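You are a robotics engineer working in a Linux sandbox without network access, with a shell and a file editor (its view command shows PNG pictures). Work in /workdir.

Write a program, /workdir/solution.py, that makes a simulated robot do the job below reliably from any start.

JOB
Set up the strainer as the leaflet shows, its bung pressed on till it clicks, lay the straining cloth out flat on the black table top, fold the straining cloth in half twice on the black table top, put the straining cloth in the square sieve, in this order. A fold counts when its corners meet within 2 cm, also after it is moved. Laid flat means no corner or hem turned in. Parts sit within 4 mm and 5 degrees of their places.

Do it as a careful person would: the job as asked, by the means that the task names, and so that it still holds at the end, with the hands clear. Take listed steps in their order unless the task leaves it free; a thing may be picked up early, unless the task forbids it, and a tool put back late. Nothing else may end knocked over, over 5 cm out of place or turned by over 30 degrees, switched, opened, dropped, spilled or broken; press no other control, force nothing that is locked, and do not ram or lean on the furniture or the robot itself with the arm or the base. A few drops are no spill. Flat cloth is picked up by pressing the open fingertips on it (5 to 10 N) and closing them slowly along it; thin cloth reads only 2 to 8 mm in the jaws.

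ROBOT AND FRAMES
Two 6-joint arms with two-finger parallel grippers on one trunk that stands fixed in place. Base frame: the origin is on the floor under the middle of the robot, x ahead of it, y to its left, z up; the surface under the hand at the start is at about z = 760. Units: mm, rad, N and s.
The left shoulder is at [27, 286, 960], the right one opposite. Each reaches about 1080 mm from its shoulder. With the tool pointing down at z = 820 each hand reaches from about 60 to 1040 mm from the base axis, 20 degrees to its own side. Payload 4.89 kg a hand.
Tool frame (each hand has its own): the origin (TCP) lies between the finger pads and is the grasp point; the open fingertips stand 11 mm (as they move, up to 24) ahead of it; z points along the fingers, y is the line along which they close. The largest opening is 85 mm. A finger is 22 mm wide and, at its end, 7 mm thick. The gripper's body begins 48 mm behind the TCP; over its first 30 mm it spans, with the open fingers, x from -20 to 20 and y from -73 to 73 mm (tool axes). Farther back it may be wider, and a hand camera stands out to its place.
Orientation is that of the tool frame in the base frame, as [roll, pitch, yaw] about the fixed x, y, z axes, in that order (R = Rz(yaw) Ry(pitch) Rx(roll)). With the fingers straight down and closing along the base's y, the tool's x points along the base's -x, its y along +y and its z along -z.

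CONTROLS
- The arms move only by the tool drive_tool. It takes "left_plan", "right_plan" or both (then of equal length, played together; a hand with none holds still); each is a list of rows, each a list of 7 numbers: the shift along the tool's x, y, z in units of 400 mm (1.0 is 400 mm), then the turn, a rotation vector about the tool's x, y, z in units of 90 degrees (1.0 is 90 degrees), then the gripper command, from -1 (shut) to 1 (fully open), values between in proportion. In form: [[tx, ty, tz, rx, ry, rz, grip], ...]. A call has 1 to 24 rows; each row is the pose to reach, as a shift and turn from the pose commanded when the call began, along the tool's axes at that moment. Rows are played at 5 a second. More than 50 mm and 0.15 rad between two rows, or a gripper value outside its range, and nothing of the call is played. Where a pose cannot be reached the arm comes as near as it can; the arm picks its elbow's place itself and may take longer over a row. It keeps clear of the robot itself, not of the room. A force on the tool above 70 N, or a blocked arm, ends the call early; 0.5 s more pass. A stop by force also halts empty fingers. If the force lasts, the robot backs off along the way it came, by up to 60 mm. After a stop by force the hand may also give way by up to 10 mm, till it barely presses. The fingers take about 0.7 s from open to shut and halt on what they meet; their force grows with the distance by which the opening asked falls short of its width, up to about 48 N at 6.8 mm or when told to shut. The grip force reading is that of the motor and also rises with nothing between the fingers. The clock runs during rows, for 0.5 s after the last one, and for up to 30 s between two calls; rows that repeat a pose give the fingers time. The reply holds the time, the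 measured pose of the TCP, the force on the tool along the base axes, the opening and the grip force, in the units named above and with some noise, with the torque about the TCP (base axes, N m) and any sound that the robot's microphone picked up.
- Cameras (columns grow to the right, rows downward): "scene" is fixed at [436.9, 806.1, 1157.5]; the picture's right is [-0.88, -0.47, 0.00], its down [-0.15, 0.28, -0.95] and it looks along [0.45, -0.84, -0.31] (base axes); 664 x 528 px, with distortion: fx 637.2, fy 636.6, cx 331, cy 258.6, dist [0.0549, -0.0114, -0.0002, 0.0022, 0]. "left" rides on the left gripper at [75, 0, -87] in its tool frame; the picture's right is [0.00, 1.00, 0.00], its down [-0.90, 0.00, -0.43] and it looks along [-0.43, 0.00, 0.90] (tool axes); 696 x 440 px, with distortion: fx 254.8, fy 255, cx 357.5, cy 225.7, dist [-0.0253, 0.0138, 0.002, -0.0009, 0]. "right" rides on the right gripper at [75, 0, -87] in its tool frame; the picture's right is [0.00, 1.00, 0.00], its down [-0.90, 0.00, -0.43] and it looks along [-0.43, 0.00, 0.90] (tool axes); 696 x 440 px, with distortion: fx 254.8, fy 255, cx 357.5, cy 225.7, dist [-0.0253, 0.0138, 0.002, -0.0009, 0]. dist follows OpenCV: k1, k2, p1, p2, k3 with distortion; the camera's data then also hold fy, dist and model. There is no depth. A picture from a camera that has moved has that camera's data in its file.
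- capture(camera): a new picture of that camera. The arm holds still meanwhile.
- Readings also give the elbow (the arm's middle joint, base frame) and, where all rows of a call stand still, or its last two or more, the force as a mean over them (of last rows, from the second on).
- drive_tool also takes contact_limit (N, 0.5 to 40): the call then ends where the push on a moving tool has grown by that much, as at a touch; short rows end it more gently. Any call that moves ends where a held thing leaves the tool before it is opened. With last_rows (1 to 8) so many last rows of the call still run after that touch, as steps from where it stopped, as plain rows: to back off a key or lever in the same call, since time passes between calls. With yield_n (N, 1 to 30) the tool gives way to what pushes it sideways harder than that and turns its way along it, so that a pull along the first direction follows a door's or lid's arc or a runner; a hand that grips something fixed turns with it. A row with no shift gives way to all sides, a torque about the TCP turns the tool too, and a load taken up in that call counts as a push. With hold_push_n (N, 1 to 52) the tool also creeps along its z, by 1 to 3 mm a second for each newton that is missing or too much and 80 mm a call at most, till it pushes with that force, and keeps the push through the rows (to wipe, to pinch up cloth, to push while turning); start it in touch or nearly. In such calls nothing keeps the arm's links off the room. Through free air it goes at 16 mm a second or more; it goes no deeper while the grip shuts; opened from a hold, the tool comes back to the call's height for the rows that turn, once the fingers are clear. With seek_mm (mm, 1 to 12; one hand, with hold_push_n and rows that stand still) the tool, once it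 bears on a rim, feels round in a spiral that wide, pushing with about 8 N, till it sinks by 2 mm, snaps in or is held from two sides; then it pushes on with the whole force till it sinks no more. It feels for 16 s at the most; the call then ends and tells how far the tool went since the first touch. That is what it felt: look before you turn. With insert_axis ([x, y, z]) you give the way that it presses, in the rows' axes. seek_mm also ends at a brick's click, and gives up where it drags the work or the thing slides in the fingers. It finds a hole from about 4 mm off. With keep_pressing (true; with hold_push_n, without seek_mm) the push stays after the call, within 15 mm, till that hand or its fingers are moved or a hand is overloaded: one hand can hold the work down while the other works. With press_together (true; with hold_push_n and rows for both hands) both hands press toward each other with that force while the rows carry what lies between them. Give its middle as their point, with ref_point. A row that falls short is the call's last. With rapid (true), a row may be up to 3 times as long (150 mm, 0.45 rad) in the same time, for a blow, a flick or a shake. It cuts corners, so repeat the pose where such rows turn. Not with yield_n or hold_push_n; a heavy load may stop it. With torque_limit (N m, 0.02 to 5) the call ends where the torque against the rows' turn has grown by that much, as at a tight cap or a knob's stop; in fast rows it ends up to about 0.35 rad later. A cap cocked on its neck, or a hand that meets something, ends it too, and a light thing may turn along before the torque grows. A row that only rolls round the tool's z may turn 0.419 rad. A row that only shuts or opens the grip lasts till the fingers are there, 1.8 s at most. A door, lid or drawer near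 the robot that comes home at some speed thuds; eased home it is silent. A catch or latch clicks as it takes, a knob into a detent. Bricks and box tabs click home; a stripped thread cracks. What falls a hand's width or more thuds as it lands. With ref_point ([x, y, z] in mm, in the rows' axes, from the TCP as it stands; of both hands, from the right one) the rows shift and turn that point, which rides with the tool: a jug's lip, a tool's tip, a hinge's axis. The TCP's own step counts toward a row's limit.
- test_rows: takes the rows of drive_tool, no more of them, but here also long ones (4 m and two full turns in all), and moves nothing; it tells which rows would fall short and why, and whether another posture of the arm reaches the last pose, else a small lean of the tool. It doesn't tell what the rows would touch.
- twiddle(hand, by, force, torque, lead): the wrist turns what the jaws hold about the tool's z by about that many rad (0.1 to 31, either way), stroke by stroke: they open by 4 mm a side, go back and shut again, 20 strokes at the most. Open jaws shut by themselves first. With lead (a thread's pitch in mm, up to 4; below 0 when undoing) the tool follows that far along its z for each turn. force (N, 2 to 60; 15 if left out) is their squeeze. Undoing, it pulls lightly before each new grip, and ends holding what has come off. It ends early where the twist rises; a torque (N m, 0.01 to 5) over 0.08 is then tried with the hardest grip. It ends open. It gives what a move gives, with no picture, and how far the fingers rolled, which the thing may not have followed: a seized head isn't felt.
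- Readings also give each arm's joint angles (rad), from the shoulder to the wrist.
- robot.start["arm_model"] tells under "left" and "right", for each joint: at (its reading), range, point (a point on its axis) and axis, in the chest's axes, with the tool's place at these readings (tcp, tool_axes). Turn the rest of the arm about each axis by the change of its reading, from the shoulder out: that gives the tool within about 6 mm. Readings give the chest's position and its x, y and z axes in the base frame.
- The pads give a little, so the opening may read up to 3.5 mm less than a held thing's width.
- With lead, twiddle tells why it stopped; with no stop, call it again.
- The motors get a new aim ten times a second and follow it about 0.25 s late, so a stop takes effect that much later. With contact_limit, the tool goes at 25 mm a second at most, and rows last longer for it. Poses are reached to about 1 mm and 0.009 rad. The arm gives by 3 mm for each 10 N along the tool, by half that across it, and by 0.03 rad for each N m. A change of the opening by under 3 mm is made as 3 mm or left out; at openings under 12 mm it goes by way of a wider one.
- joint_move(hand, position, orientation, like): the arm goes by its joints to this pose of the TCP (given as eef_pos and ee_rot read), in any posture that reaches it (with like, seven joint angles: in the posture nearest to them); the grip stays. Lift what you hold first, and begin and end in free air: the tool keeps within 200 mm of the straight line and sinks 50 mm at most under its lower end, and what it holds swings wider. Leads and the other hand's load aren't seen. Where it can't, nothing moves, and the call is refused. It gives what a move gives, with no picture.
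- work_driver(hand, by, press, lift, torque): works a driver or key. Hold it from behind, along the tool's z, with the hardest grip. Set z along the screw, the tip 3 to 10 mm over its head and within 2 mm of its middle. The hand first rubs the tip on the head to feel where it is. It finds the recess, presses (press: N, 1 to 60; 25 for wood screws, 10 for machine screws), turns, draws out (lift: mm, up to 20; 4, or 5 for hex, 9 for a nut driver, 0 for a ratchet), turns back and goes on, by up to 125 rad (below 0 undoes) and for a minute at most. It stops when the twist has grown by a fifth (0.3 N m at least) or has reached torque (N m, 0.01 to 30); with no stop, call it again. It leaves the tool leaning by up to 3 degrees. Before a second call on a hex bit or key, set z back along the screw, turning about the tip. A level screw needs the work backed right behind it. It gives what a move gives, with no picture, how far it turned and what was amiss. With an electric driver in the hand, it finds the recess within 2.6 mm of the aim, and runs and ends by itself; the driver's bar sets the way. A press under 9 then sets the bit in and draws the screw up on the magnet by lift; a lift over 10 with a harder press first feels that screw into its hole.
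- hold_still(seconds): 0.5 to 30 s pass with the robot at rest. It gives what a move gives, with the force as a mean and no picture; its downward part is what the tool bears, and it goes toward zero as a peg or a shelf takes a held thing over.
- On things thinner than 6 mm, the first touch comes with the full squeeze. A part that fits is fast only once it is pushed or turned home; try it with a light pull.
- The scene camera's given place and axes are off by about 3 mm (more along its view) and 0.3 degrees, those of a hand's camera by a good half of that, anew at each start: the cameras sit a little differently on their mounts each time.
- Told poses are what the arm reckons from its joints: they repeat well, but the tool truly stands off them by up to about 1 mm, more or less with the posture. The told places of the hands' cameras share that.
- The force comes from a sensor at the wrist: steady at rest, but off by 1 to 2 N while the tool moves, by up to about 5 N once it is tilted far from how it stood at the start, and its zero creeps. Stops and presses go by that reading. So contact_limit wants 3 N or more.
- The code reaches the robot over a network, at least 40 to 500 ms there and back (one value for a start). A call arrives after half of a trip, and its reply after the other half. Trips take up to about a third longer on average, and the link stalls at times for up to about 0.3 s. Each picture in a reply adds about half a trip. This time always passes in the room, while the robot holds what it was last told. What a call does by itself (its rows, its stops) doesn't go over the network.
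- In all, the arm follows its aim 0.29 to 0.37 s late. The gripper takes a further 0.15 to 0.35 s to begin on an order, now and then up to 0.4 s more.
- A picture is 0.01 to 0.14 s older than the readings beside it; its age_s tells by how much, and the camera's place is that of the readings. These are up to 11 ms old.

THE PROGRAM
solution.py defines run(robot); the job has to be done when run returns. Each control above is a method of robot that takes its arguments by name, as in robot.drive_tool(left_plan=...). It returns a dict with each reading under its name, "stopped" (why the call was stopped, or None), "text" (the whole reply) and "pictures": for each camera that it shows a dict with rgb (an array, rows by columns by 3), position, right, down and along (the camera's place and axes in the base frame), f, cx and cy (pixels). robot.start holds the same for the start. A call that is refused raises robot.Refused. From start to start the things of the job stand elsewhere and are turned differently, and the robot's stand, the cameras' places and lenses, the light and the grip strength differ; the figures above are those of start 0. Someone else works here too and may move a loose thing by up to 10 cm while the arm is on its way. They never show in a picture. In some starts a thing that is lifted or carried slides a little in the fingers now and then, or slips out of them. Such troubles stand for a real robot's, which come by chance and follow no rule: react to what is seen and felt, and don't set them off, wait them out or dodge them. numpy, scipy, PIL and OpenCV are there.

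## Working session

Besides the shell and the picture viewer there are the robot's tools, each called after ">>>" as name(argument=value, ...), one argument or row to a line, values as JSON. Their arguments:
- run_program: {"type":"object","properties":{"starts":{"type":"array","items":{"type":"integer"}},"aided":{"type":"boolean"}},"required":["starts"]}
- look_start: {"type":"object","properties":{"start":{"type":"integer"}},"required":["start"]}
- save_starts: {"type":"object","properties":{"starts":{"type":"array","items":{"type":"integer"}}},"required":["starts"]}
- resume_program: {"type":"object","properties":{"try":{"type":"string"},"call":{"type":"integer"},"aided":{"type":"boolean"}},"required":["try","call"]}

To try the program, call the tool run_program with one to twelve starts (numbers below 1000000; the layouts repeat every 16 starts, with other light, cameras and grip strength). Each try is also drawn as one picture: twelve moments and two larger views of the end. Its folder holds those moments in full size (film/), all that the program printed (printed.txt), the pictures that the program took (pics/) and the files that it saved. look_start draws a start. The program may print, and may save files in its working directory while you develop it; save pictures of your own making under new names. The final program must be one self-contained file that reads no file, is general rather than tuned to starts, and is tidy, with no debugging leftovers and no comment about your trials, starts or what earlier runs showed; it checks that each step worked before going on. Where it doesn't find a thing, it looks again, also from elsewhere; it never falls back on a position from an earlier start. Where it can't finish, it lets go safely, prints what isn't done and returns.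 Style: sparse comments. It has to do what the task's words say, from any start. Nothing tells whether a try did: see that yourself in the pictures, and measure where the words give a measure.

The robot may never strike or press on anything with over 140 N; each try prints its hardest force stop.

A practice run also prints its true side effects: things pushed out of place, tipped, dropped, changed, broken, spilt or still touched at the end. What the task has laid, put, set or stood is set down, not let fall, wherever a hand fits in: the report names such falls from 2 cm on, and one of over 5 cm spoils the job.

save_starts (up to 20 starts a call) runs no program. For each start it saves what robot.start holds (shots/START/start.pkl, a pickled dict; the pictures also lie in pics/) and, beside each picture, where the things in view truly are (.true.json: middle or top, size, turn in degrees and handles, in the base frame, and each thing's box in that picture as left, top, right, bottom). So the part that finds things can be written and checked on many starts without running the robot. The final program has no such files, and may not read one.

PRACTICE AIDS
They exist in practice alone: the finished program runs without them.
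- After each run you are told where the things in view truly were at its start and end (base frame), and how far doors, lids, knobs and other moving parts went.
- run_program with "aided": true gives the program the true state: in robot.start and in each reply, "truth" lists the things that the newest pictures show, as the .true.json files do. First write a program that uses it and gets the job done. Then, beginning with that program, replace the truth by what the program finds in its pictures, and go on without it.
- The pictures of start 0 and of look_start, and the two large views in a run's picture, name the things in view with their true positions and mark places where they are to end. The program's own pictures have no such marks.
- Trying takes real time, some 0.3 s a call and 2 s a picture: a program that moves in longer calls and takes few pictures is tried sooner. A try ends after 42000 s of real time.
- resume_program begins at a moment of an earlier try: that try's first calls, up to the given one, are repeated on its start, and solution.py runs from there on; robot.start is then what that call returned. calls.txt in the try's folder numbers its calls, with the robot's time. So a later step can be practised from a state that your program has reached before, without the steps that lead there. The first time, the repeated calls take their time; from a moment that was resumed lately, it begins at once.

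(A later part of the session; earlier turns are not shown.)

```bash
cd /workdir/dev && cat d_table.py e_arms.py z_dev.py t.py mk.sh m1.py
```

```text
# ---------------------------------------------------------------- the table

class Table:
    """What stands where on the table, as a map of heights."""

    def __init__(self):
        self.grid = Grid((150, -800), (1250, 850), 3.0)
        self.top = np.zeros(self.grid.shape, bool)
        self.things = {}
        self.leaflet = np.zeros(self.grid.shape)

    def mark(self, name, corners, height):
        self.things[name] = self.grid.polygon(corners), height

    def heights(self, without=(), margin=0.0):
        out = self.leaflet.copy()
        for name, (mask, height) in self.things.items():
            if name not in without:
                out = np.maximum(out, mask * height)
        if margin:
            out = cv2.dilate(out, disc(np.ceil(margin / self.grid.step)))
        return TABLE + out

    def bare(self, without=()):
        return self.top & (self.heights(without) <= TABLE)

    def room(self, without=()):
        """The distance from each cell to the nearest thing or edge."""
        return ndimage.distance_transform_edt(np.pad(self.bare(without), 1))[1:-1, 1:-1] * self.grid.step

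    def zone(self, view, margin=6.0):
        """The pixels in which nothing but the table top or the cloth can show."""
        rows, cols = np.indices(view.grey.shape)
        px = np.dstack([cols, rows])[::2, ::2].astype(float)
        heights = self.heights(("cloth",), margin)
        ok = self.grid.value(morph(self.top, cv2.MORPH_ERODE, 1), view.on_plane(px, TABLE))
        for z in TABLE + np.array([0.5, 20, 40, 60, 84]):
            ok &= self.grid.value(heights, view.on_plane(px, z), 0) < z
        return cv2.resize(ok.astype(np.uint8), view.grey.shape[::-1], interpolation=cv2.INTER_NEAREST) > 0

    def find_top(self, views):
        """The top ends toward the robot where the floor begins to show."""
        grid = self.grid
        floor = []
        for v in views:
            c = cv2.GaussianBlur(v.colour, (0, 0), 1.0)
            floor.append(((c[..., 0] - c[..., 2]) / (c.mean(2) + 10) > 0.17) & (v.tint(0) < 0.25))
        shows = np.zeros(grid.shape, bool)
        for v, mask in zip(views, floor):
            shows |= common_mask([v], [mask], grid, TABLE)
        shows = morph(shows, cv2.MORPH_OPEN, 2)
        x, y = grid.xy[:, 0, 0], grid.xy[0, :, 1]
        middle = np.abs(y - 50) < 400
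        rows = np.flatnonzero((shows[:, middle].mean(1) > 0.3) & (x < 560))
        if not len(rows):
            return False
        band = np.abs(x - x[rows[-1]]) < 40
        ends = [(y[j], x[np.flatnonzero(shows[:, j] & band)[-1]]) for j in np.flatnonzero(middle)
                if (shows[:, j] & band).any()]
        ends = np.array(ends)
        line = least_squares(lambda k: k[0] + k[1] * ends[:, 0] - ends[:, 1], [x[rows[-1]], 0], loss="cauchy", f_scale=3).x
        self.top = grid.xy[..., 0] > line[0] + line[1] * grid.xy[..., 1] + 4
        self.top &= grid.xy[..., 0] < line[0] + TABLE_DEPTH
        return True

    def trim_top(self):
        """Sideways, only the stretch that things stand on is known to be table."""
        y = self.grid.xy[..., 1]
        taken = y[self.things["board"][0] | self.things["pan"][0]]
        self.top &= (y > taken.min()) & (y < taken.max() + 15)

    def find_board(self, views):
        grid = self.grid
        masks = [np.maximum(v.tint(2), v.tint(1)) > 0.1 for v in views]
        plane = grid.plane(TABLE + BOARD_HEIGHT)
        votes = sum((v.sample(v.tint(2), plane) > 0.12) * v.sees(plane) * 1.0 for v in views)
        blue = (votes > 0) & common_mask(views, [morph(m, cv2.MORPH_CLOSE, 8) for m in masks], grid, plane[0, 0, 2], 1)
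        blue = morph(morph(blue & (grid.xy[..., 0] > grid.xy[self.top][:, 0].min()), cv2.MORPH_OPEN, 2), cv2.MORPH_CLOSE, 6)
        found = blobs(blue, 25000 / grid.step ** 2)
        if not found:
            return False
        self.mark("board", cv2.boxPoints(cv2.minAreaRect(grid.xy[found[0]].astype(np.float32))), RAIL_HEIGHT)
        return True

    def find_leaflet(self, views):
        """The leaflet's foot is the long straight step from the dark table to white paper."""
        grid = self.grid
        plane = grid.plane(TABLE + 2)
        total, count = np.zeros(grid.shape, np.float32), np.zeros(grid.shape, np.float32)
        for v in views:
            level = np.log(v.sample(whiteness(v), plane) + 20)
            seen = morph(v.sees(plane), cv2.MORPH_ERODE, 3)
            total += np.clip(np.roll(level, -2, 0) - np.roll(level, 2, 0), 0, 0.7) * seen
            count += seen
        step = total / np.maximum(count, 1) * (grid.xy[..., 0] < grid.xy[self.top][:, 0].max() - 60)
        step *= grid.xy[..., 0] > 560
        best = (0.3, None, 0.0)
        for yaw in np.radians(np.arange(-20, 21, 1.0)):
            kernel = np.zeros((151, 151), np.float32)
            ends = 75 + np.outer([-1, 1], toward(yaw + np.pi / 2)[:2]) * 210 / grid.step
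            cv2.line(kernel, *(tuple(int(round(16 * c)) for c in e[::-1]) for e in ends), 1.0, 1, shift=4)
            score = cv2.filter2D(step.astype(np.float32), -1, kernel / kernel.sum())
            cell = np.unravel_index(np.argmax(score), grid.shape)
            if score[cell] > best[0]:
                best = score[cell], grid.place(cell), yaw
        if best[1] is None:
            return False
        behind, aside = np.moveaxis((grid.xy - best[1]) @ turn(UP * best[2])[:2, :2], -1, 0)
        self.leaflet = np.clip(behind * 2.0 + 12, 0, 270) * ((behind > -4) & (np.abs(aside) < 222))
        return True

    def cloth_in(self, views):
        """The cloth's footprint on the map, or None."""
        masks = [cloth_mask(v, self.zone(v)) for v in views]
        found = blobs(morph(common_mask(views, masks, self.grid, TABLE + 4, 1), cv2.MORPH_OPEN, 1), 8000 / self.grid.step ** 2)
        return found[0] if found else None


# ---------------------------------------------------------------- the arms

def gripper_points(opening):
    """Points on the skin of the gripper and its camera, in the tool's frame."""
    w, tip = opening / 2, tip_length(opening)
    layers = [(tip, 11, w, w + 7), (tip - 22, 12, w, w + 14), (tip - 44, 16, w, w + 26), (tip - 62, 20, 0, max(w + 31, 52))]
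    points = [[x, s * y, z] for z, half, inner, outer in layers for s in (-1, 1)
              for x in (-half, 0, half) for y in np.linspace(inner, outer, 3)]
    ring = np.array([toward(a) for a in np.arange(12) * np.pi / 6])
    camera = box_corners((50, 75, 98), (-24, 0, 24), (-72, -115))
    return np.vstack([points, ring * 44 - UP * 75, ring * 46 - UP * 140, ring * 62 - UP * 200, camera])


class Arms:
    def __init__(self, robot, table):
        self.robot, self.table = robot, table
        self.now = robot.start
        self.asked = {h: 85.0 if self.width(h) > 83 else self.width(h) for h in HANDS}
        self.mount = {h: np.zeros(6) for h in HANDS}
        self.load = {h: np.zeros((0, 3)) for h in HANDS}
        self.sounds = ""
        chest = np.array(robot.start["chest position"], float)
        self.base = {h: chest + robot.start["arm_model"][h]["point"][0] for h in HANDS}

    def pos(self, hand):
        return np.array(self.now[hand + "_eef_pos"], float)

    def rot(self, hand):
        return Rotation.from_euler("xyz", self.now[hand + "_ee_rot"]).as_matrix()

    def width(self, hand):
        return self.now[hand + "_gripper_width"]

    def force(self, hand):
        return np.array(self.now[hand + "_ft_force"], float)

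    def torque(self, hand):
        return np.array(self.now[hand + "_wrist_torque"], float)

    def look(self, camera):
        pic = self.robot.capture(camera=camera)["pictures"][camera]
        return View(pic, self.width(camera), self.mount[camera]) if camera in HANDS else View(pic)

    def rest(self, seconds=0.5):
        self.now = self.robot.hold_still(seconds=seconds)

    def azimuth(self, hand, p, R):
        """The direction of the arm's plane."""
        wrist = p - 242 * R[:, 2] - self.base[hand]
        aside = np.arcsin(min(133 / max(norm(wrist[:2]), 1), 1))
        return bearing(wrist) + (aside if hand == "left" else -aside)

    def slack(self, hand, p, R):
        """How many mm, roughly, the pose lies within the arm's reach; below 0 if outside."""
        wrist = p - 242 * R[:, 2] - self.base[hand]
        azimuth = self.azimuth(hand, p, R)
        out, across = toward(azimuth), toward(azimuth + np.pi / 2)
        elbow_side = wrist - 100 * unit(np.cross(R[:, 2], across))
        span = np.hypot(elbow_side @ out, elbow_side[2])
        twist = abs(wrap(heading_of(R) - azimuth))
        return min(803 - span, span - 200, 400 * (2.9 - twist))

    def clearance(self, p, R, points, heights):
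        world = p + points @ R.T
        return float((world[:, 2] - self.table.grid.value(heights, world, TABLE)).min())

    def play(self, paths, **options):
        """Runs lists of (position, rotation, opening). True if a touch ended them."""
        count = max(len(path) for path in paths.values())
        for first in range(0, count, 24):
            plans = {}
            for hand, path in paths.items():
                p0, R0 = self.pos(hand), self.rot(hand)
                rows = [path[min(k, len(path) - 1)] for k in range(first, min(first + 24, count))]
                plans[hand + "_plan"] = [
                    np.r_[R0.T @ (p - p0) / 400, Rotation.from_matrix(R0.T @ R).as_rotvec() / (np.pi / 2),
                          np.clip(opening / 42.5 - 1, -1, 1)].tolist() for p, R, opening in rows]
                self.asked[hand] = rows[-1][2]
            try:
                self.now = self.robot.drive_tool(**plans, **options)
            except self.robot.Refused as refusal:
                self.rest()
                raise Mishap(f"a move was refused: {refusal}")
            self.sounds += " ".join(line for line in self.now["text"].splitlines() if line.startswith("heard"))
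            why = self.now["stopped"]
            if why and ("as much as was asked" in why or "seek_mm" in options):
                return True
            if why:
                raise Mishap(why)
            for hand, path in paths.items():
                goal = path[min(first + 24, len(path)) - 1][0]
                if any(key.startswith(hand + " hand out of reach") for key in self.now) and norm(self.pos(hand) - goal) > 10:
                    raise Mishap(f"the {hand} hand can't get there")
        return False

    def rows(self, ways, step):
        """Even rows through each hand's waypoints (position, rotation, opening); None keeps a value."""
        paths = {hand: [] for hand in ways}
        last = {hand: (self.pos(hand), self.rot(hand), self.asked[hand]) for hand in ways}
        for stage in zip(*ways.values()):
            legs, count = {}, 1
            for hand, way in zip(ways, stage):
                p0, R0, _ = last[hand]
                way = (*way, None, None)[:3]
                p, R, opening = (old if new is None else new for old, new in zip(last[hand], way))
                p = np.asarray(p, float)
                a0, a1 = self.azimuth(hand, p0, R0), self.azimuth(hand, p, R)
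                swing = wrap(heading_of(R) - a1) - wrap(heading_of(R0) - a0) + wrap(a1 - a0)
                tilt = Rotation.from_matrix(R0.T @ turn(-UP * swing) @ R).as_rotvec()
                legs[hand], last[hand] = (p0, R0, p, swing, tilt, opening), (p, R, opening)
                count = max(count, norm(p - p0) / step, np.hypot(swing, norm(tilt)) / 0.13)
            count = int(np.ceil(count))
            for hand, (p0, R0, p, swing, tilt, opening) in legs.items():
                paths[hand] += [(p0 + (p - p0) * f, turn(UP * swing * f) @ R0 @ turn(tilt * f), opening)
                                for f in np.arange(1, count + 1) / count]
        return paths

    def move_all(self, ways, step=44.0, **options):
        return self.play(self.rows(ways, step), **options)

    def move(self, hand, p=None, R=None, opening=None, step=44.0, **options):
        return self.move_all({hand: [(p, R, opening)]}, step, **options)

    def settle(self, hand, p, R):
        for _ in range(3):
            if norm(self.pos(hand) - p) < 0.45 and Rotation.from_matrix(R.T @ self.rot(hand)).magnitude() < 0.0025:
                return
            self.move(hand, p, R)

    def jaws(self, hand, opening):
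        self.play({hand: [(self.pos(hand), self.rot(hand), opening)] * 3})

    def route(self, hand, p, R, opening=None, margin=18.0):
        """Waypoints up, across at the least height that clears everything, and down."""
        p0, R0 = self.pos(hand), self.rot(hand)
        opening = self.asked[hand] if opening is None else opening
        points = np.vstack([gripper_points(max(opening, self.width(hand))), self.load[hand]])
        heights = self.table.heights(margin=12)
        level = self.rows({hand: [(at(p, p0[2]), R)]}, 20.0)[hand]
        z = p0[2] + margin - min(self.clearance(q, Q, points, heights) for q, Q, _ in level + [(p0, R0, 0)])
        if z <= min(p0[2], p[2]):
            return [(p0, R0), (p, R, opening), (p,)]
        return [(at(p0, max(z, p0[2])), R0), (at(p, max(z, p[2])), R, opening), (p,)]

    def travel(self, hand, p, R, opening=None, step=44.0):
        self.give_way(OTHER[hand], p)
        self.move_all({hand: self.route(hand, p, R, opening)}, step)
        if norm(self.pos(hand) - p) > 4:
            self.move(hand, p, R, step=step)
        if norm(self.pos(hand) - p) > 8:
            raise Mishap(f"the {hand} hand doesn't get to its place")

    def home(self, hand):
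        return at(self.base[hand] + [380, 40 if hand == "left" else -40, 0], TABLE + 270), down()

    def park(self, hand):
        if norm(self.pos(hand) - self.home(hand)[0]) > 20:
            self.move_all({hand: self.route(hand, *self.home(hand), margin=40)})

    def give_way(self, hand, p):
        """Parks an idle hand that is near where the other one is going."""
        side = 1 if hand == "left" else -1
        inner = min(side * self.pos(hand)[1], side * self.base[hand][1])
        if self.width(hand) > 14 and inner - max(side * p[1], side * self.pos(OTHER[hand])[1]) < 330:
            self.park(hand)

    def eye_pose(self, hand, target, heading, height, ahead, lean=0.0):
        """A pose with the camera so far over and behind the target, or as near to that as is safe."""
        heights, points = self.table.heights(margin=12), gripper_points(85)
        inward = unit(at(self.base[hand] - target, 0))
        for back in np.arange(0, 260, 15.0):
            R = down(heading, lean)
            p = target + UP * height - toward(heading) * ahead + inward * back - R @ CAMERA_AT
            if self.slack(hand, p, R) > 0 and self.clearance(p, R, points, heights) > 25:
                return p, R
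        return None

    def inspect(self, hand, target, heading, height, ahead, opening=85.0):
        for change in (0, 0.5, -0.5, 1.0, -1.0, np.pi):
            pose = self.eye_pose(hand, np.asarray(target, float)[:3], heading + change, height, ahead)
            if pose is not None:
                self.travel(hand, *pose, opening)
                return self.look(hand)
        raise Mishap(f"the {hand} hand can't look there")



import pickle, builtins, traceback, time, os, re
np.set_printoptions(precision=2, suppress=True, linewidth=200)
_S = {"t": 0.0, "n": 0, "meta": [], "calls": 0}
_m = re.search(r"start(\d+)", os.getcwd())
START = int(_m.group(1)) if _m else -1

def print(*a, **k):
    with open("log.txt", "a") as f:
        builtins.print(f"[{_S['calls']} {_S['t']:.0f}s p{_S['n']}]", *a, file=f)

class Spy:
    def __init__(self, robot):
        self._r, self.start, self.Refused = robot, robot.start, robot.Refused
        self.truth = robot.start.get("truth")
        if "arm_model" not in self.start or "left_eef_pos" not in self.start:
            self.start = dict(self.hold_still(seconds=0.5))
            self.start["arm_model"] = {"left": {"point": [[60, 420, 0]]}, "right": {"point": [[60, -420, 0]]}}
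    def __getattr__(self, name):
        f = getattr(self._r, name)
        def call(**k):
            r = f(**k)
            _S["calls"] += 1
            _S["t"] = r.get("time", _S["t"])
            if name == "capture":
                self.truth = r.get("truth"); self.pic = r["pictures"][k["camera"]]
            extra = [l for l in r["text"].split("\n") if not l.startswith(("left_", "right_", "chest", "time", "taken")) and "as much as was" not in l and "joints allow" not in l]
            if extra: print("   >>", " | ".join(extra)[:300])
            return r
        return call

_look = Arms.look
def _look2(self, camera):
    v = _look(self, camera)
    _S["n"] += 1
    pic = {k: x for k, x in self.robot.pic.items() if k != "rgb"}
    _S["meta"].append(dict(pic=pic, cam=camera, opening=self.width(camera) if camera in HANDS else None, mount=self.mount.get(camera),
                           truth=self.robot.truth, call=_S["calls"], tag=_S.pop("tag", None), now={k: x for k, x in self.now.items() if k not in ("pictures", "text", "truth", "arm_model")}))
    pickle.dump(_S["meta"], open("meta.pkl", "wb"))
    v.truth = self.robot.truth
    for t in v.truth or []:
        if t["name"] == "straining cloth" and _S.get("cloth"):
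            K = np.array(t["own_corners"])
            print("   truth", K.astype(int).tolist(), t["top_z"], t["lies_open"], np.linalg.norm(K - np.roll(K, -1, 0), axis=1).astype(int))
    return v
Arms.look = _look2

_recover = Bench.recover
def _recover2(self):
    _S["mishaps"] = _S.get("mishaps", 0) + 1
    if _S["mishaps"] > _S.get("cap", 7): raise GiveUp("dev cap")
    _recover(self)
Bench.recover = _recover2

def run(robot):
    try:
        main(Spy(robot))
    except BaseException:
        print(traceback.format_exc())
        builtins.print(traceback.format_exc().splitlines()[-1])

import sys,glob,json,pickle,time
sys.path.insert(0,'/workdir/dev')
for _f in sorted(glob.glob('/workdir/dev/[a-y]_*.py')): exec(compile(open(_f).read(),_f,'exec'))
from mont import mont
_S={}
np.set_printoptions(precision=2,suppress=True,linewidth=200)
def load(f,mount=None,opening=85):
    d=pickle.load(open(f,'rb'))
    pic,r=d[0],d[1]
    if len(d)>2:
        opening=d[2]
        if mount is None: mount=d[3]
    v=View(pic,None if pic['rgb'].shape[0]==528 else opening,mount);v.reply=r
    return v
def things(r,name): return [t for t in r['truth'] if t['name']==name and 'centre' in t]
def bgr(v): return v.rgb[...,::-1].copy()
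def dots(im,px,col=(0,0,255),r=1):
    for p in np.atleast_2d(px):
        if np.isfinite(p).all(): cv2.circle(im,(int(p[0]*16),int(p[1]*16)),r*16,col,-1,cv2.LINE_AA,4)
    return im
class Run:
    def __init__(s,d):
        s.d=d if '/' in d else glob.glob(f'/workdir/runs/{d}')[0]
        s.meta=pickle.load(open(s.d+'/meta.pkl','rb'));s.files=sorted(glob.glob(s.d+'/pics/*.png'),key=lambda f:int(f.split('/')[-1].split('_')[0]))[-len(s.meta):]
    def __len__(s): return len(s.meta)
    def __getitem__(s,n):
        n=n-1 if n>0 else n
        m=s.meta[n];pic=dict(m['pic']);pic['rgb']=cv2.imread(s.files[n])[...,::-1]
        v=View(pic,m['opening'],m['mount']);v.meta=m;v.truth=m['truth'];return v
    def show(s,ns,out='/workdir/tmp/a.png',cols=3,scale=.7):
        ims=[]
        for n in ns:
            im=cv2.imread(s.files[n-1 if n>0 else n]);cv2.putText(im,f'p{n}',(5,22),0,.8,(0,255,255),2);ims.append(im)
        mont(ims,out,cols,scale)
def topview(v,c,half=230,step=1.6,z=762):
    g=Grid((c[0]-half,c[1]-half),(c[0]+half,c[1]+half),step)
    im=np.ascontiguousarray(v.sample(v.rgb,g.plane(z))[::-1,::-1,::-1])
    to=lambda xy:(np.array(g.shape)-1-g.cell(xy))[...,::-1]
    return im,to
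def sheet(pattern,tags,out='/workdir/tmp/a.png',cols=6,half=230,step=1.8,centre=None):
    ims=[]
    runs=sorted(glob.glob('/workdir/runs/'+pattern),key=lambda d:(d.split('/')[-1][:3],int(d.split('start')[-1])))
    for tag in tags:
        for d in runs:
            r=Run(d)
            for n,m in enumerate(r.meta):
                if m.get('tag')==tag:
                    v=r[n+1];t=[t for t in (v.truth or []) if t['name']=='straining cloth']
                    if m['cam']=='scene':
                        c=v.project(np.array(t[0]['centre'])).astype(int);s=int(half/step)
                        im=cv2.getRectSubPix(bgr(v),(2*s,2*s),(float(c[0]),float(c[1])))
                    else:
                        im,to=topview(v,t[0]['centre'] if t else centre,half,step)
                        for i,k in enumerate(t[0]['own_corners'] if t else []):
                            p=to(v.on_plane(v.project(np.array(k)),762));dots(im,p,(0,0,255),2);cv2.putText(im,str(i),(int(p[0])+3,int(p[1])-3),0,.45,(255,0,0),1)
                    cv2.putText(im,f"{d.split('start')[-1]} {tag} p{n+1}",(3,14),0,.45,(0,255,255),1);ims.append(im)
    mont(ims,out,cols,1)
#!/bin/bash
cd /workdir; cat dev/[a-y]_*.py dev/z_dev.py $(for m in "$@"; do echo dev/$m.py; done) > solution.py; python3 -m py_compile solution.py && date

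def main(robot):
    job = Strainer(robot)
    job.set_up()
```

```bash
cd /workdir/dev && sed -n 1,380p f_strainer.py
```

```text
# ---------------------------------------------------------------- the job

class Bench:
    """Finding things, and the grasps that all parts share."""

    def __init__(self, robot):
        self.table = Table()
        self.arms = Arms(robot, self.table)
        self.pan = self.sighting = self.lead = None

    def overview(self, shift=0.0):
        views = []
        for x, lean in ((400.0, -0.1), (690.0, 0.0)):
            self.arms.move_all({h: [(at(self.arms.pos(h), max(self.arms.pos(h)[2], TABLE + 300)),),
                                    ([x + shift, y + shift, TABLE + 440], down(0, lean), 85.0)]
                                for h, y in zip(HANDS, (260, -210))}, 48.0)
            views += [self.arms.look(h) for h in HANDS]
        return views

    def survey(self):
        table = self.table
        for shift in (0.0, 60.0, -50.0):
            views = self.overview(shift)
            pan = search_pan(views)
            if pan is not None and table.find_top(views) and table.find_board(views) and table.find_leaflet(views):
                break
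        else:
            raise GiveUp("the table, the pan, the board or the leaflet can't be seen")
        self.set_pan(pan)
        table.trim_top()
        self.note_loose_things(views)
        return views

    def note_loose_things(self, views):
        table = self.table
        sieve = search_sieve(views, table.grid)
        if sieve is not None:
            self.mark_sieve(sieve)
        cloth = table.cloth_in(views)
        if cloth is not None:
            table.things["cloth"] = morph(cloth, cv2.MORPH_DILATE, 1), CLOTH_HEAP

    def set_pan(self, pose):
        self.pan = pose
        grid = self.table.grid
        outer, inner = (grid.polygon(square(pose, pose[2], PAN_SIDE + extra)) for extra in (2, -12))
        self.table.things.update(pan=(outer, PAN_HEIGHT), walls=(outer & ~inner, PAN_HEIGHT))

    def mark_sieve(self, pose):
        self.table.mark("sieve", square(pose, pose[3], SIEVE_SIDE + 2), pose[2] - TABLE + 2)

    def pan_point(self, x=0.0, y=0.0, z=0.0):
        return at(self.pan, TABLE) + turn(UP * self.pan[2]) @ [x, y, z]

    def calibrate_on_pan(self):
        """Measures the pan from several sides, and with it how the left camera sits on its hand."""
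        arms = self.arms
        for _ in range(3):
            rim = self.pan_point(z=PAN_HEIGHT)
            radial = bearing(rim - arms.base["left"])
            views = [arms.inspect("left", rim, radial + h, height, ahead)
                     for h, height, ahead in ((0.1, 300, 50), (1.6, 250, 30), (-1.3, 260, 30), (-1.3, 170, 40))]
            pose, mount, share = fit_outline(views, [v.grey for v in views], pan_outline, self.pan, [20, 20, 0.2], 2,
                                             (9, 4, 2.5, 2), arms.mount["left"])
            notches = notch_evidence(views, pose)
            print("pan", pose, mount, share, notches)
            if share > 0.8 and abs(notches) > 1.5:
                pose[2] = wrap(pose[2] + (notches < 0) * np.pi / 2, np.pi)
                arms.mount["left"] = mount
                return self.set_pan(pose)
            self.search_for_pan()
        raise GiveUp("the pan can't be made out")

    def search_for_pan(self):
        pose = search_pan(self.overview(np.random.uniform(-40, 40)))
        if pose is not None:
            self.set_pan(pose)

    def recheck_pan(self, view):
        """Follows small shifts of the pan; a large one is a mishap."""
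        for reaches in ((4, 2.5, 2), (14, 7, 3, 2)):
            pose, _, share = fit_outline([view], [view.grey], pan_outline, self.pan, [3, 3, 0.03], 2, reaches)
            if share > 0.7:
                break
        print("recheck", pose - self.pan, share)
        if share < 0.55:
            raise PanMoved("the pan isn't where it was")
        self.set_pan(pose)

    def best_pose(self, hand, options, opening, without):
        """Of (position, rotation, merit) the best one that the hand reaches without touching anything else."""
        arms, points = self.arms, gripper_points(opening)
        maps = [self.table.heights(without, margin) for margin in (0, 6, 15)]
        best = None
        for p, R, merit, *rest in options:
            slack = min(arms.slack(hand, p, R), arms.slack(hand, p + UP * 110, R))
            clear = [arms.clearance(p, R, points, heights) > -1.5 for heights in maps]
            score = merit + min(slack, 40) / 40 + 3 * clear[0] + sum(clear)
            hard = arms.clearance(p, R, points, self.table.heights(without + ("cloth",))) if not clear[0] else 0
            if slack > 0 and hard > -1.5 and (best is None or score > best[0]):
                best = score, p, R, *rest
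        return None if best is None else best[1:]

    def grasp(self, hand, p, R, opening, shut, widths, still_there=None):
        """Goes down to p with the fingers open, shuts them, and checks that they hold something of that width."""
        arms = self.arms
        arms.travel(hand, p + UP * 32, R, opening)
        if still_there and not still_there(arms.look(hand)):
            raise Mishap("it has been moved")
        touched = arms.move(hand, p, R, step=5.0, contact_limit=6)
        if touched and arms.pos(hand)[2] > p[2] + 6:
            arms.move(hand, p + UP * 50)
            raise Mishap("the fingers met something on the way down")
        if touched:
            arms.move(hand, arms.pos(hand) + UP * 0.8)
        arms.jaws(hand, shut)
        if not widths[0] < arms.width(hand) < widths[1]:
            arms.jaws(hand, opening)
            arms.move(hand, p + UP * 50)
            raise Mishap("the fingers didn't get hold of it")

    def let_go(self, hand, opening, rise=45.0):
        arms = self.arms
        arms.jaws(hand, opening)
        arms.load[hand] = np.zeros((0, 3))
        arms.move(hand, arms.pos(hand) + UP * rise, step=20.0)

    def set_down(self, hand, p, R, opening):
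        """Lowers what the hand holds till it stands, about at the pose p, and lets go."""
        arms = self.arms
        arms.travel(hand, p + UP * 14, R, step=32.0)
        arms.move(hand, p - UP * 8, R, step=4.0, contact_limit=4)
        self.let_go(hand, opening)

    def free_spot(self, size, yaws, without=(), near=(480.0, 0.0), hands=HANDS):
        """The place and yaw for a rectangle on the bare table, within the hands' reach and near a given place."""
        grid, room = self.table.grid, self.table.room(without).astype(np.float32)
        reach = np.max([np.linalg.norm(grid.xy - self.arms.base[h][:2], axis=2) for h in hands], axis=0)
        cost = 0.03 * np.linalg.norm(grid.xy - near[:2], axis=2)
        cost += np.maximum(reach - 760, 0) + np.maximum(340 - grid.xy[..., 0], 0)
        half = norm(size) / 2 + grid.step
        window = Grid((-half, -half), (half, half), grid.step)
        best = None
        for k, yaw in enumerate(yaws):
            kernel = window.polygon(square((0, 0), yaw, *size)).astype(np.uint8)
            taken = cv2.filter2D((room == 0).astype(np.float32), -1, kernel / kernel.sum())
            score = np.minimum(cv2.erode(room, kernel), 30) - 300 * taken - cost - 0.5 * k
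            cell = np.unravel_index(np.argmax(score), grid.shape)
            if best is None or score[cell] > best[0]:
                best = score[cell], grid.place(cell), yaw
        return best[1:]

    def recover(self):
        """After a mishap: sets down whatever a hand still holds, and lifts both hands clear."""
        arms = self.arms
        arms.rest()
        for hand in HANDS:
            try:
                if len(arms.load[hand]):
                    self.lead = arms.pos(hand) + arms.rot(hand) @ arms.load[hand].mean(0)
                if len(arms.load[hand]) and arms.width(hand) > 0.6 and arms.asked[hand] < arms.width(hand):
                    p, R = arms.pos(hand), arms.rot(hand)
                    load = arms.load[hand] @ R.T
                    middle, size, angle = cv2.minAreaRect(load[:, :2].astype(np.float32))
                    spot, _ = self.free_spot(np.array(size) + 60, [np.radians(angle)], near=p, hands=(hand,))
                    self.set_down(hand, at(spot - middle, TABLE - load[:, 2].min()), R, arms.width(hand) + 16)
                    self.lead = spot
            except Mishap as mishap:
                print("while setting down:", mishap)
            arms.load[hand] = np.zeros((0, 3))
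            try:
                if arms.asked[hand] < 14:
                    arms.jaws(hand, arms.width(hand) + 14)
                arms.move(hand, at(arms.pos(hand), max(arms.pos(hand)[2], TABLE + 150)), step=25.0)
            except Mishap as mishap:
                print("while lifting clear:", mishap)

    def persist(self, what, step, tries):
        """Repeats a step till it reports that its work is done."""
        for _ in range(tries):
            try:
                if step():
                    print("done:", what)
                    return
            except Mishap as mishap:
                print(f"{what}: {mishap}")
                self.recover()
                self.sighting = None
                if isinstance(mishap, PanMoved):
                    self.search_for_pan()
                    self.calibrate_on_pan()
        raise GiveUp(f"no success with {what}")


class Strainer(Bench):
    """The leaflet's steps: bung, bars, sieve."""

    def __init__(self, robot):
        super().__init__(robot)
        self.filled, self.misses, self.strays = set(), [], []
        self.pressed = False

    def look_round(self):
        views = self.overview(np.random.uniform(-40, 40))
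        self.note_loose_things(views)
        return views

    def nearer_hand(self, p, reach=860):
        return "left" if norm((p[:3] - self.arms.base["left"])[:2]) < reach or p[1] > -60 else "right"

    # ------------------------------------------------------------ bung

    def measure_bung(self, hand, near):
        """The bung's middle, the direction of its closed end, and a picture from above."""
        radial = bearing(near - self.arms.base[hand])
        views = [self.arms.inspect(hand, near, radial, 230, 100)]
        outline = red_blob(views[0], near)
        if outline is not None:
            near = views[0].on_plane(outline.mean(0), near[2])
        views.append(self.arms.inspect(hand, near, radial, 180, 0))
        found = fit_bung(views, near) or fit_bung(views[1:], near)
        if found is None:
            raise Mishap("the bung isn't where it was")
        centre, axis = found
        if centre[2] < TABLE + BUNG_SIZE / 2 + 5 and not self.table.grid.value(self.table.things["pan"][0], centre)[0]:
            centre = views[1].on_plane(views[1].project(centre), TABLE + BUNG_SIZE / 2)
        view = views[1]
        if axis[2] < 0.5:
            view = self.arms.inspect(hand, centre, radial + wrap(bearing(axis) - radial, np.pi), 160, 110)
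            axis = axis * np.sign(axis @ (view.pos - centre))
        return centre, -axis if shows_hole(view, centre, axis) else axis, views[1]

    def take_bung(self, hand, centre, view, frames, bite):
        """Grips the bung in the best of some (rotation, merit), keeping the fingertips off the cloth."""
        arms, options = self.arms, []
        light = np.log(whiteness(view) + 20)
        for R, merit in frames:
            p = centre - R[:, 2] * (tip_length(BUNG_SIZE) - bite)
            feet = box_corners(np.linspace(-13, 13, 7), (-27, -22, -18, -15, 15, 18, 22, 27), (0,))
            feet = at(centre, TABLE + 6) + feet @ turn(UP * heading_of(R)).T
            swing = abs(wrap(heading_of(R) - heading_of(arms.rot(hand))))
            options.append((p, R, merit - 0.1 * swing - 12 * view.sample(light, feet).mean()))
        pose = self.best_pose(hand, options, 36, ("bung", "pan", "cloth"))
        if pose is None:
            return None
        self.grasp(hand, *pose, 36, 17, (19.5, 26))
        p, R = arms.pos(hand), arms.rot(hand)
        held = R.T @ (centre - p) * [1, 0, 1]
        arms.load[hand] = held + box_corners((-12, 12), (-12, 12), (-12, 12)) @ R
        arms.move(hand, p + UP * 25, step=12.0)
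        return held

    def put_bung_down(self, hand, held, frames):
        place = at(self.free_spot(np.array([90.0, 90.0]), [0.0])[0], TABLE + BUNG_SIZE / 2)
        options = []
        for swing in np.radians(np.arange(-180, 180, 15)):
            for R in (turn(UP * swing) @ R for R in frames):
                options.append((place - R @ held, R, -0.2 * abs(wrap(heading_of(R) - heading_of(self.arms.rot(hand))))))
        pose = self.best_pose(hand, options, 36, ())
        if pose is None:
            raise Mishap("no way to set the bung down")
        self.set_down(hand, *pose, 44)
        return place

    def turn_bung(self, hand, centre, axis, view):
        """Gives a bung that isn't upright a quarter turn, or else brings it to where there is room for that."""
        lying = abs(axis[2]) < 0.5
        headings = bearing(axis) + np.array([0, np.pi]) if lying else np.radians(np.arange(-180, 180, 20))
        frames = [(down(h, lean), 0.0) for h in headings for lean in (0.58, -0.99)
                  if not lying or lean * (toward(h) @ axis) < 0]
        held = self.take_bung(hand, centre, view, frames, 2.0)
        if held is not None:
            R = self.arms.rot(hand)
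            return self.put_bung_down(hand, held, [turn(unit(np.cross(UP, R[:, 2])) * np.pi / 2) @ R])
        held = self.take_bung(hand, centre, view, [(down(h, lean), -abs(lean)) for h in headings for lean in (0, 0.3, -0.3)], 5.0)
        if held is None:
            raise Mishap("no way to reach the bung")
        return self.put_bung_down(hand, held, [self.arms.rot(hand)])

    def press_bung(self, held):
        """Sets the held bung on the nipple and pushes till it clicks."""
        arms = self.arms
        grip = arms.rot("left")
        nipple = self.pan_point(z=NIPPLE_TOP + BUNG_SIZE / 2)
        options = []
        for swing in np.radians(np.arange(-180, 180, 15)):
            R = turn(UP * swing) @ grip
            options.append((nipple - R @ held, R, -0.2 * abs(wrap(heading_of(R) - bearing(nipple - arms.base["left"])))))
        pose = self.best_pose("left", options, 40, ("pan",))
        if pose is None:
            raise Mishap("no way to reach the nipple")
        p, R = pose
        arms.travel("left", p + UP * 130, R, step=36.0)
        self.recheck_pan(arms.look("left"))
        p = self.pan_point(z=NIPPLE_TOP + BUNG_SIZE / 2) - R @ held
        arms.move("left", p + UP * 8, R, step=30.0)
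        arms.settle("left", p + UP * 8, R)
        arms.sounds = ""
        arms.move("left", p - UP * 16, R, step=3.0, contact_limit=6)
        print("touch", arms.pos("left") - p, arms.force("left"))
        arms.load["left"] = np.zeros((0, 3))
        if not self.clicked():
            seek = {"seek_mm": 4} if arms.pos("left")[2] > p[2] - 3 else {}
            arms.play({"left": [(arms.pos("left"), arms.rot("left"), 0.0)] * 8},
                      hold_push_n=45, insert_axis=(R.T @ -UP).tolist(), **seek)
        print("pushed", arms.pos("left") - p, arms.force("left"))
        self.let_go("left", 40, 70)

    def clicked(self):
        return "snap" in self.arms.sounds or "click" in self.arms.sounds

    def push_bung_home(self, centre):
        """Presses on the bung's top with the shut fingertips."""
        arms = self.arms
        top = centre + UP * (BUNG_SIZE / 2 + tip_length(0))
        options = [(top, down(h), -abs(wrap(h - heading_of(arms.rot("left"))))) for h in np.radians(np.arange(0, 360, 15))]
        pose = self.best_pose("left", options, 0, ("pan",))
        if pose is None:
            raise Mishap("no way to reach the nipple")
        arms.travel("left", top + UP * 60, pose[1], 0.0)
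        arms.move("left", top + UP * 6, pose[1], step=25.0)
        arms.settle("left", top + UP * 6, pose[1])
        arms.move("left", top - UP * 8, pose[1], step=3.0, contact_limit=6)
        arms.play({"left": [(arms.pos("left"), arms.rot("left"), 0.0)] * 15}, hold_push_n=52)
        print("pressed", arms.pos("left") - top, arms.force("left"))
        arms.move("left", top + UP * 60, step=20.0)

    def fit_bung_step(self):
        if self.sighting is None:
            self.sighting = search_bung(self.look_round(), self.table.grid)
            if self.sighting is None:
                return False
        near, self.sighting = self.sighting, None
        hand = self.nearer_hand(near)
        centre, axis, view = self.measure_bung(hand, near)
        print("bung", centre, axis, centre - self.pan_point())
        if axis[2] < 0.5:
            self.sighting = self.turn_bung(hand, centre, axis, view)
            return False
        if norm((centre - self.pan_point())[:2]) < 100:
            self.recheck_pan(view)
        if norm((centre - self.pan_point())[:2]) < 5:
            if centre[2] < TABLE + BUNG_SEAT + 4 and (self.clicked() or self.pressed):
                return True
            self.push_bung_home(centre)
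            self.pressed = True
        else:
            frames = [(down(h, lean), -2 * lean) for h in np.radians(np.arange(-180, 180, 15)) for lean in (0, 0.15, 0.3)]
            held = self.take_bung(hand, centre, view, frames, 2.0)
            if held is None:
                raise Mishap("no way to reach the bung")
            if hand == "right":
                self.sighting = self.put_bung_down(hand, held, [self.arms.rot(hand)])
                return False
            self.press_bung(held)
        self.sighting = self.pan_point(z=BUNG_SEAT)
        return False

    # ------------------------------------------------------------ bars

    def seat(self, notch):
        return self.pan_point(0, NOTCHES[notch], NOTCH_FLOOR + BAR_HEIGHT / 2)

    def loose_bars(self, view, z, near=None):
        """The bars in a picture that aren't in their notches."""
        table = self.table
        window = () if near is None else (near[:2] - 280, near[:2] + 280)
        return [b for b in search_bars(view, z, *window)
                if table.grid.value(table.top & (table.leaflet == 0), b)[0]
                and all(norm(view.on_plane(view.project(b[:3]), self.seat(n)[2]) - self.seat(n)) > 25 for n in self.filled)]

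    def find_bar(self):
        """A loose bar: where one was last lost, else on the rails, else anywhere."""
        arms, table = self.arms, self.table
        board = table.grid.xy[table.things["board"][0]]
        places = [(board[board[:, 0] < board[:, 0].min() + 200].mean(0), "right", BAR_ON_RAILS)]
        if self.lead is not None:
            places.insert(0, (self.lead, self.nearer_hand(at(self.lead, TABLE)), TABLE + 12))
        self.lead = None
```

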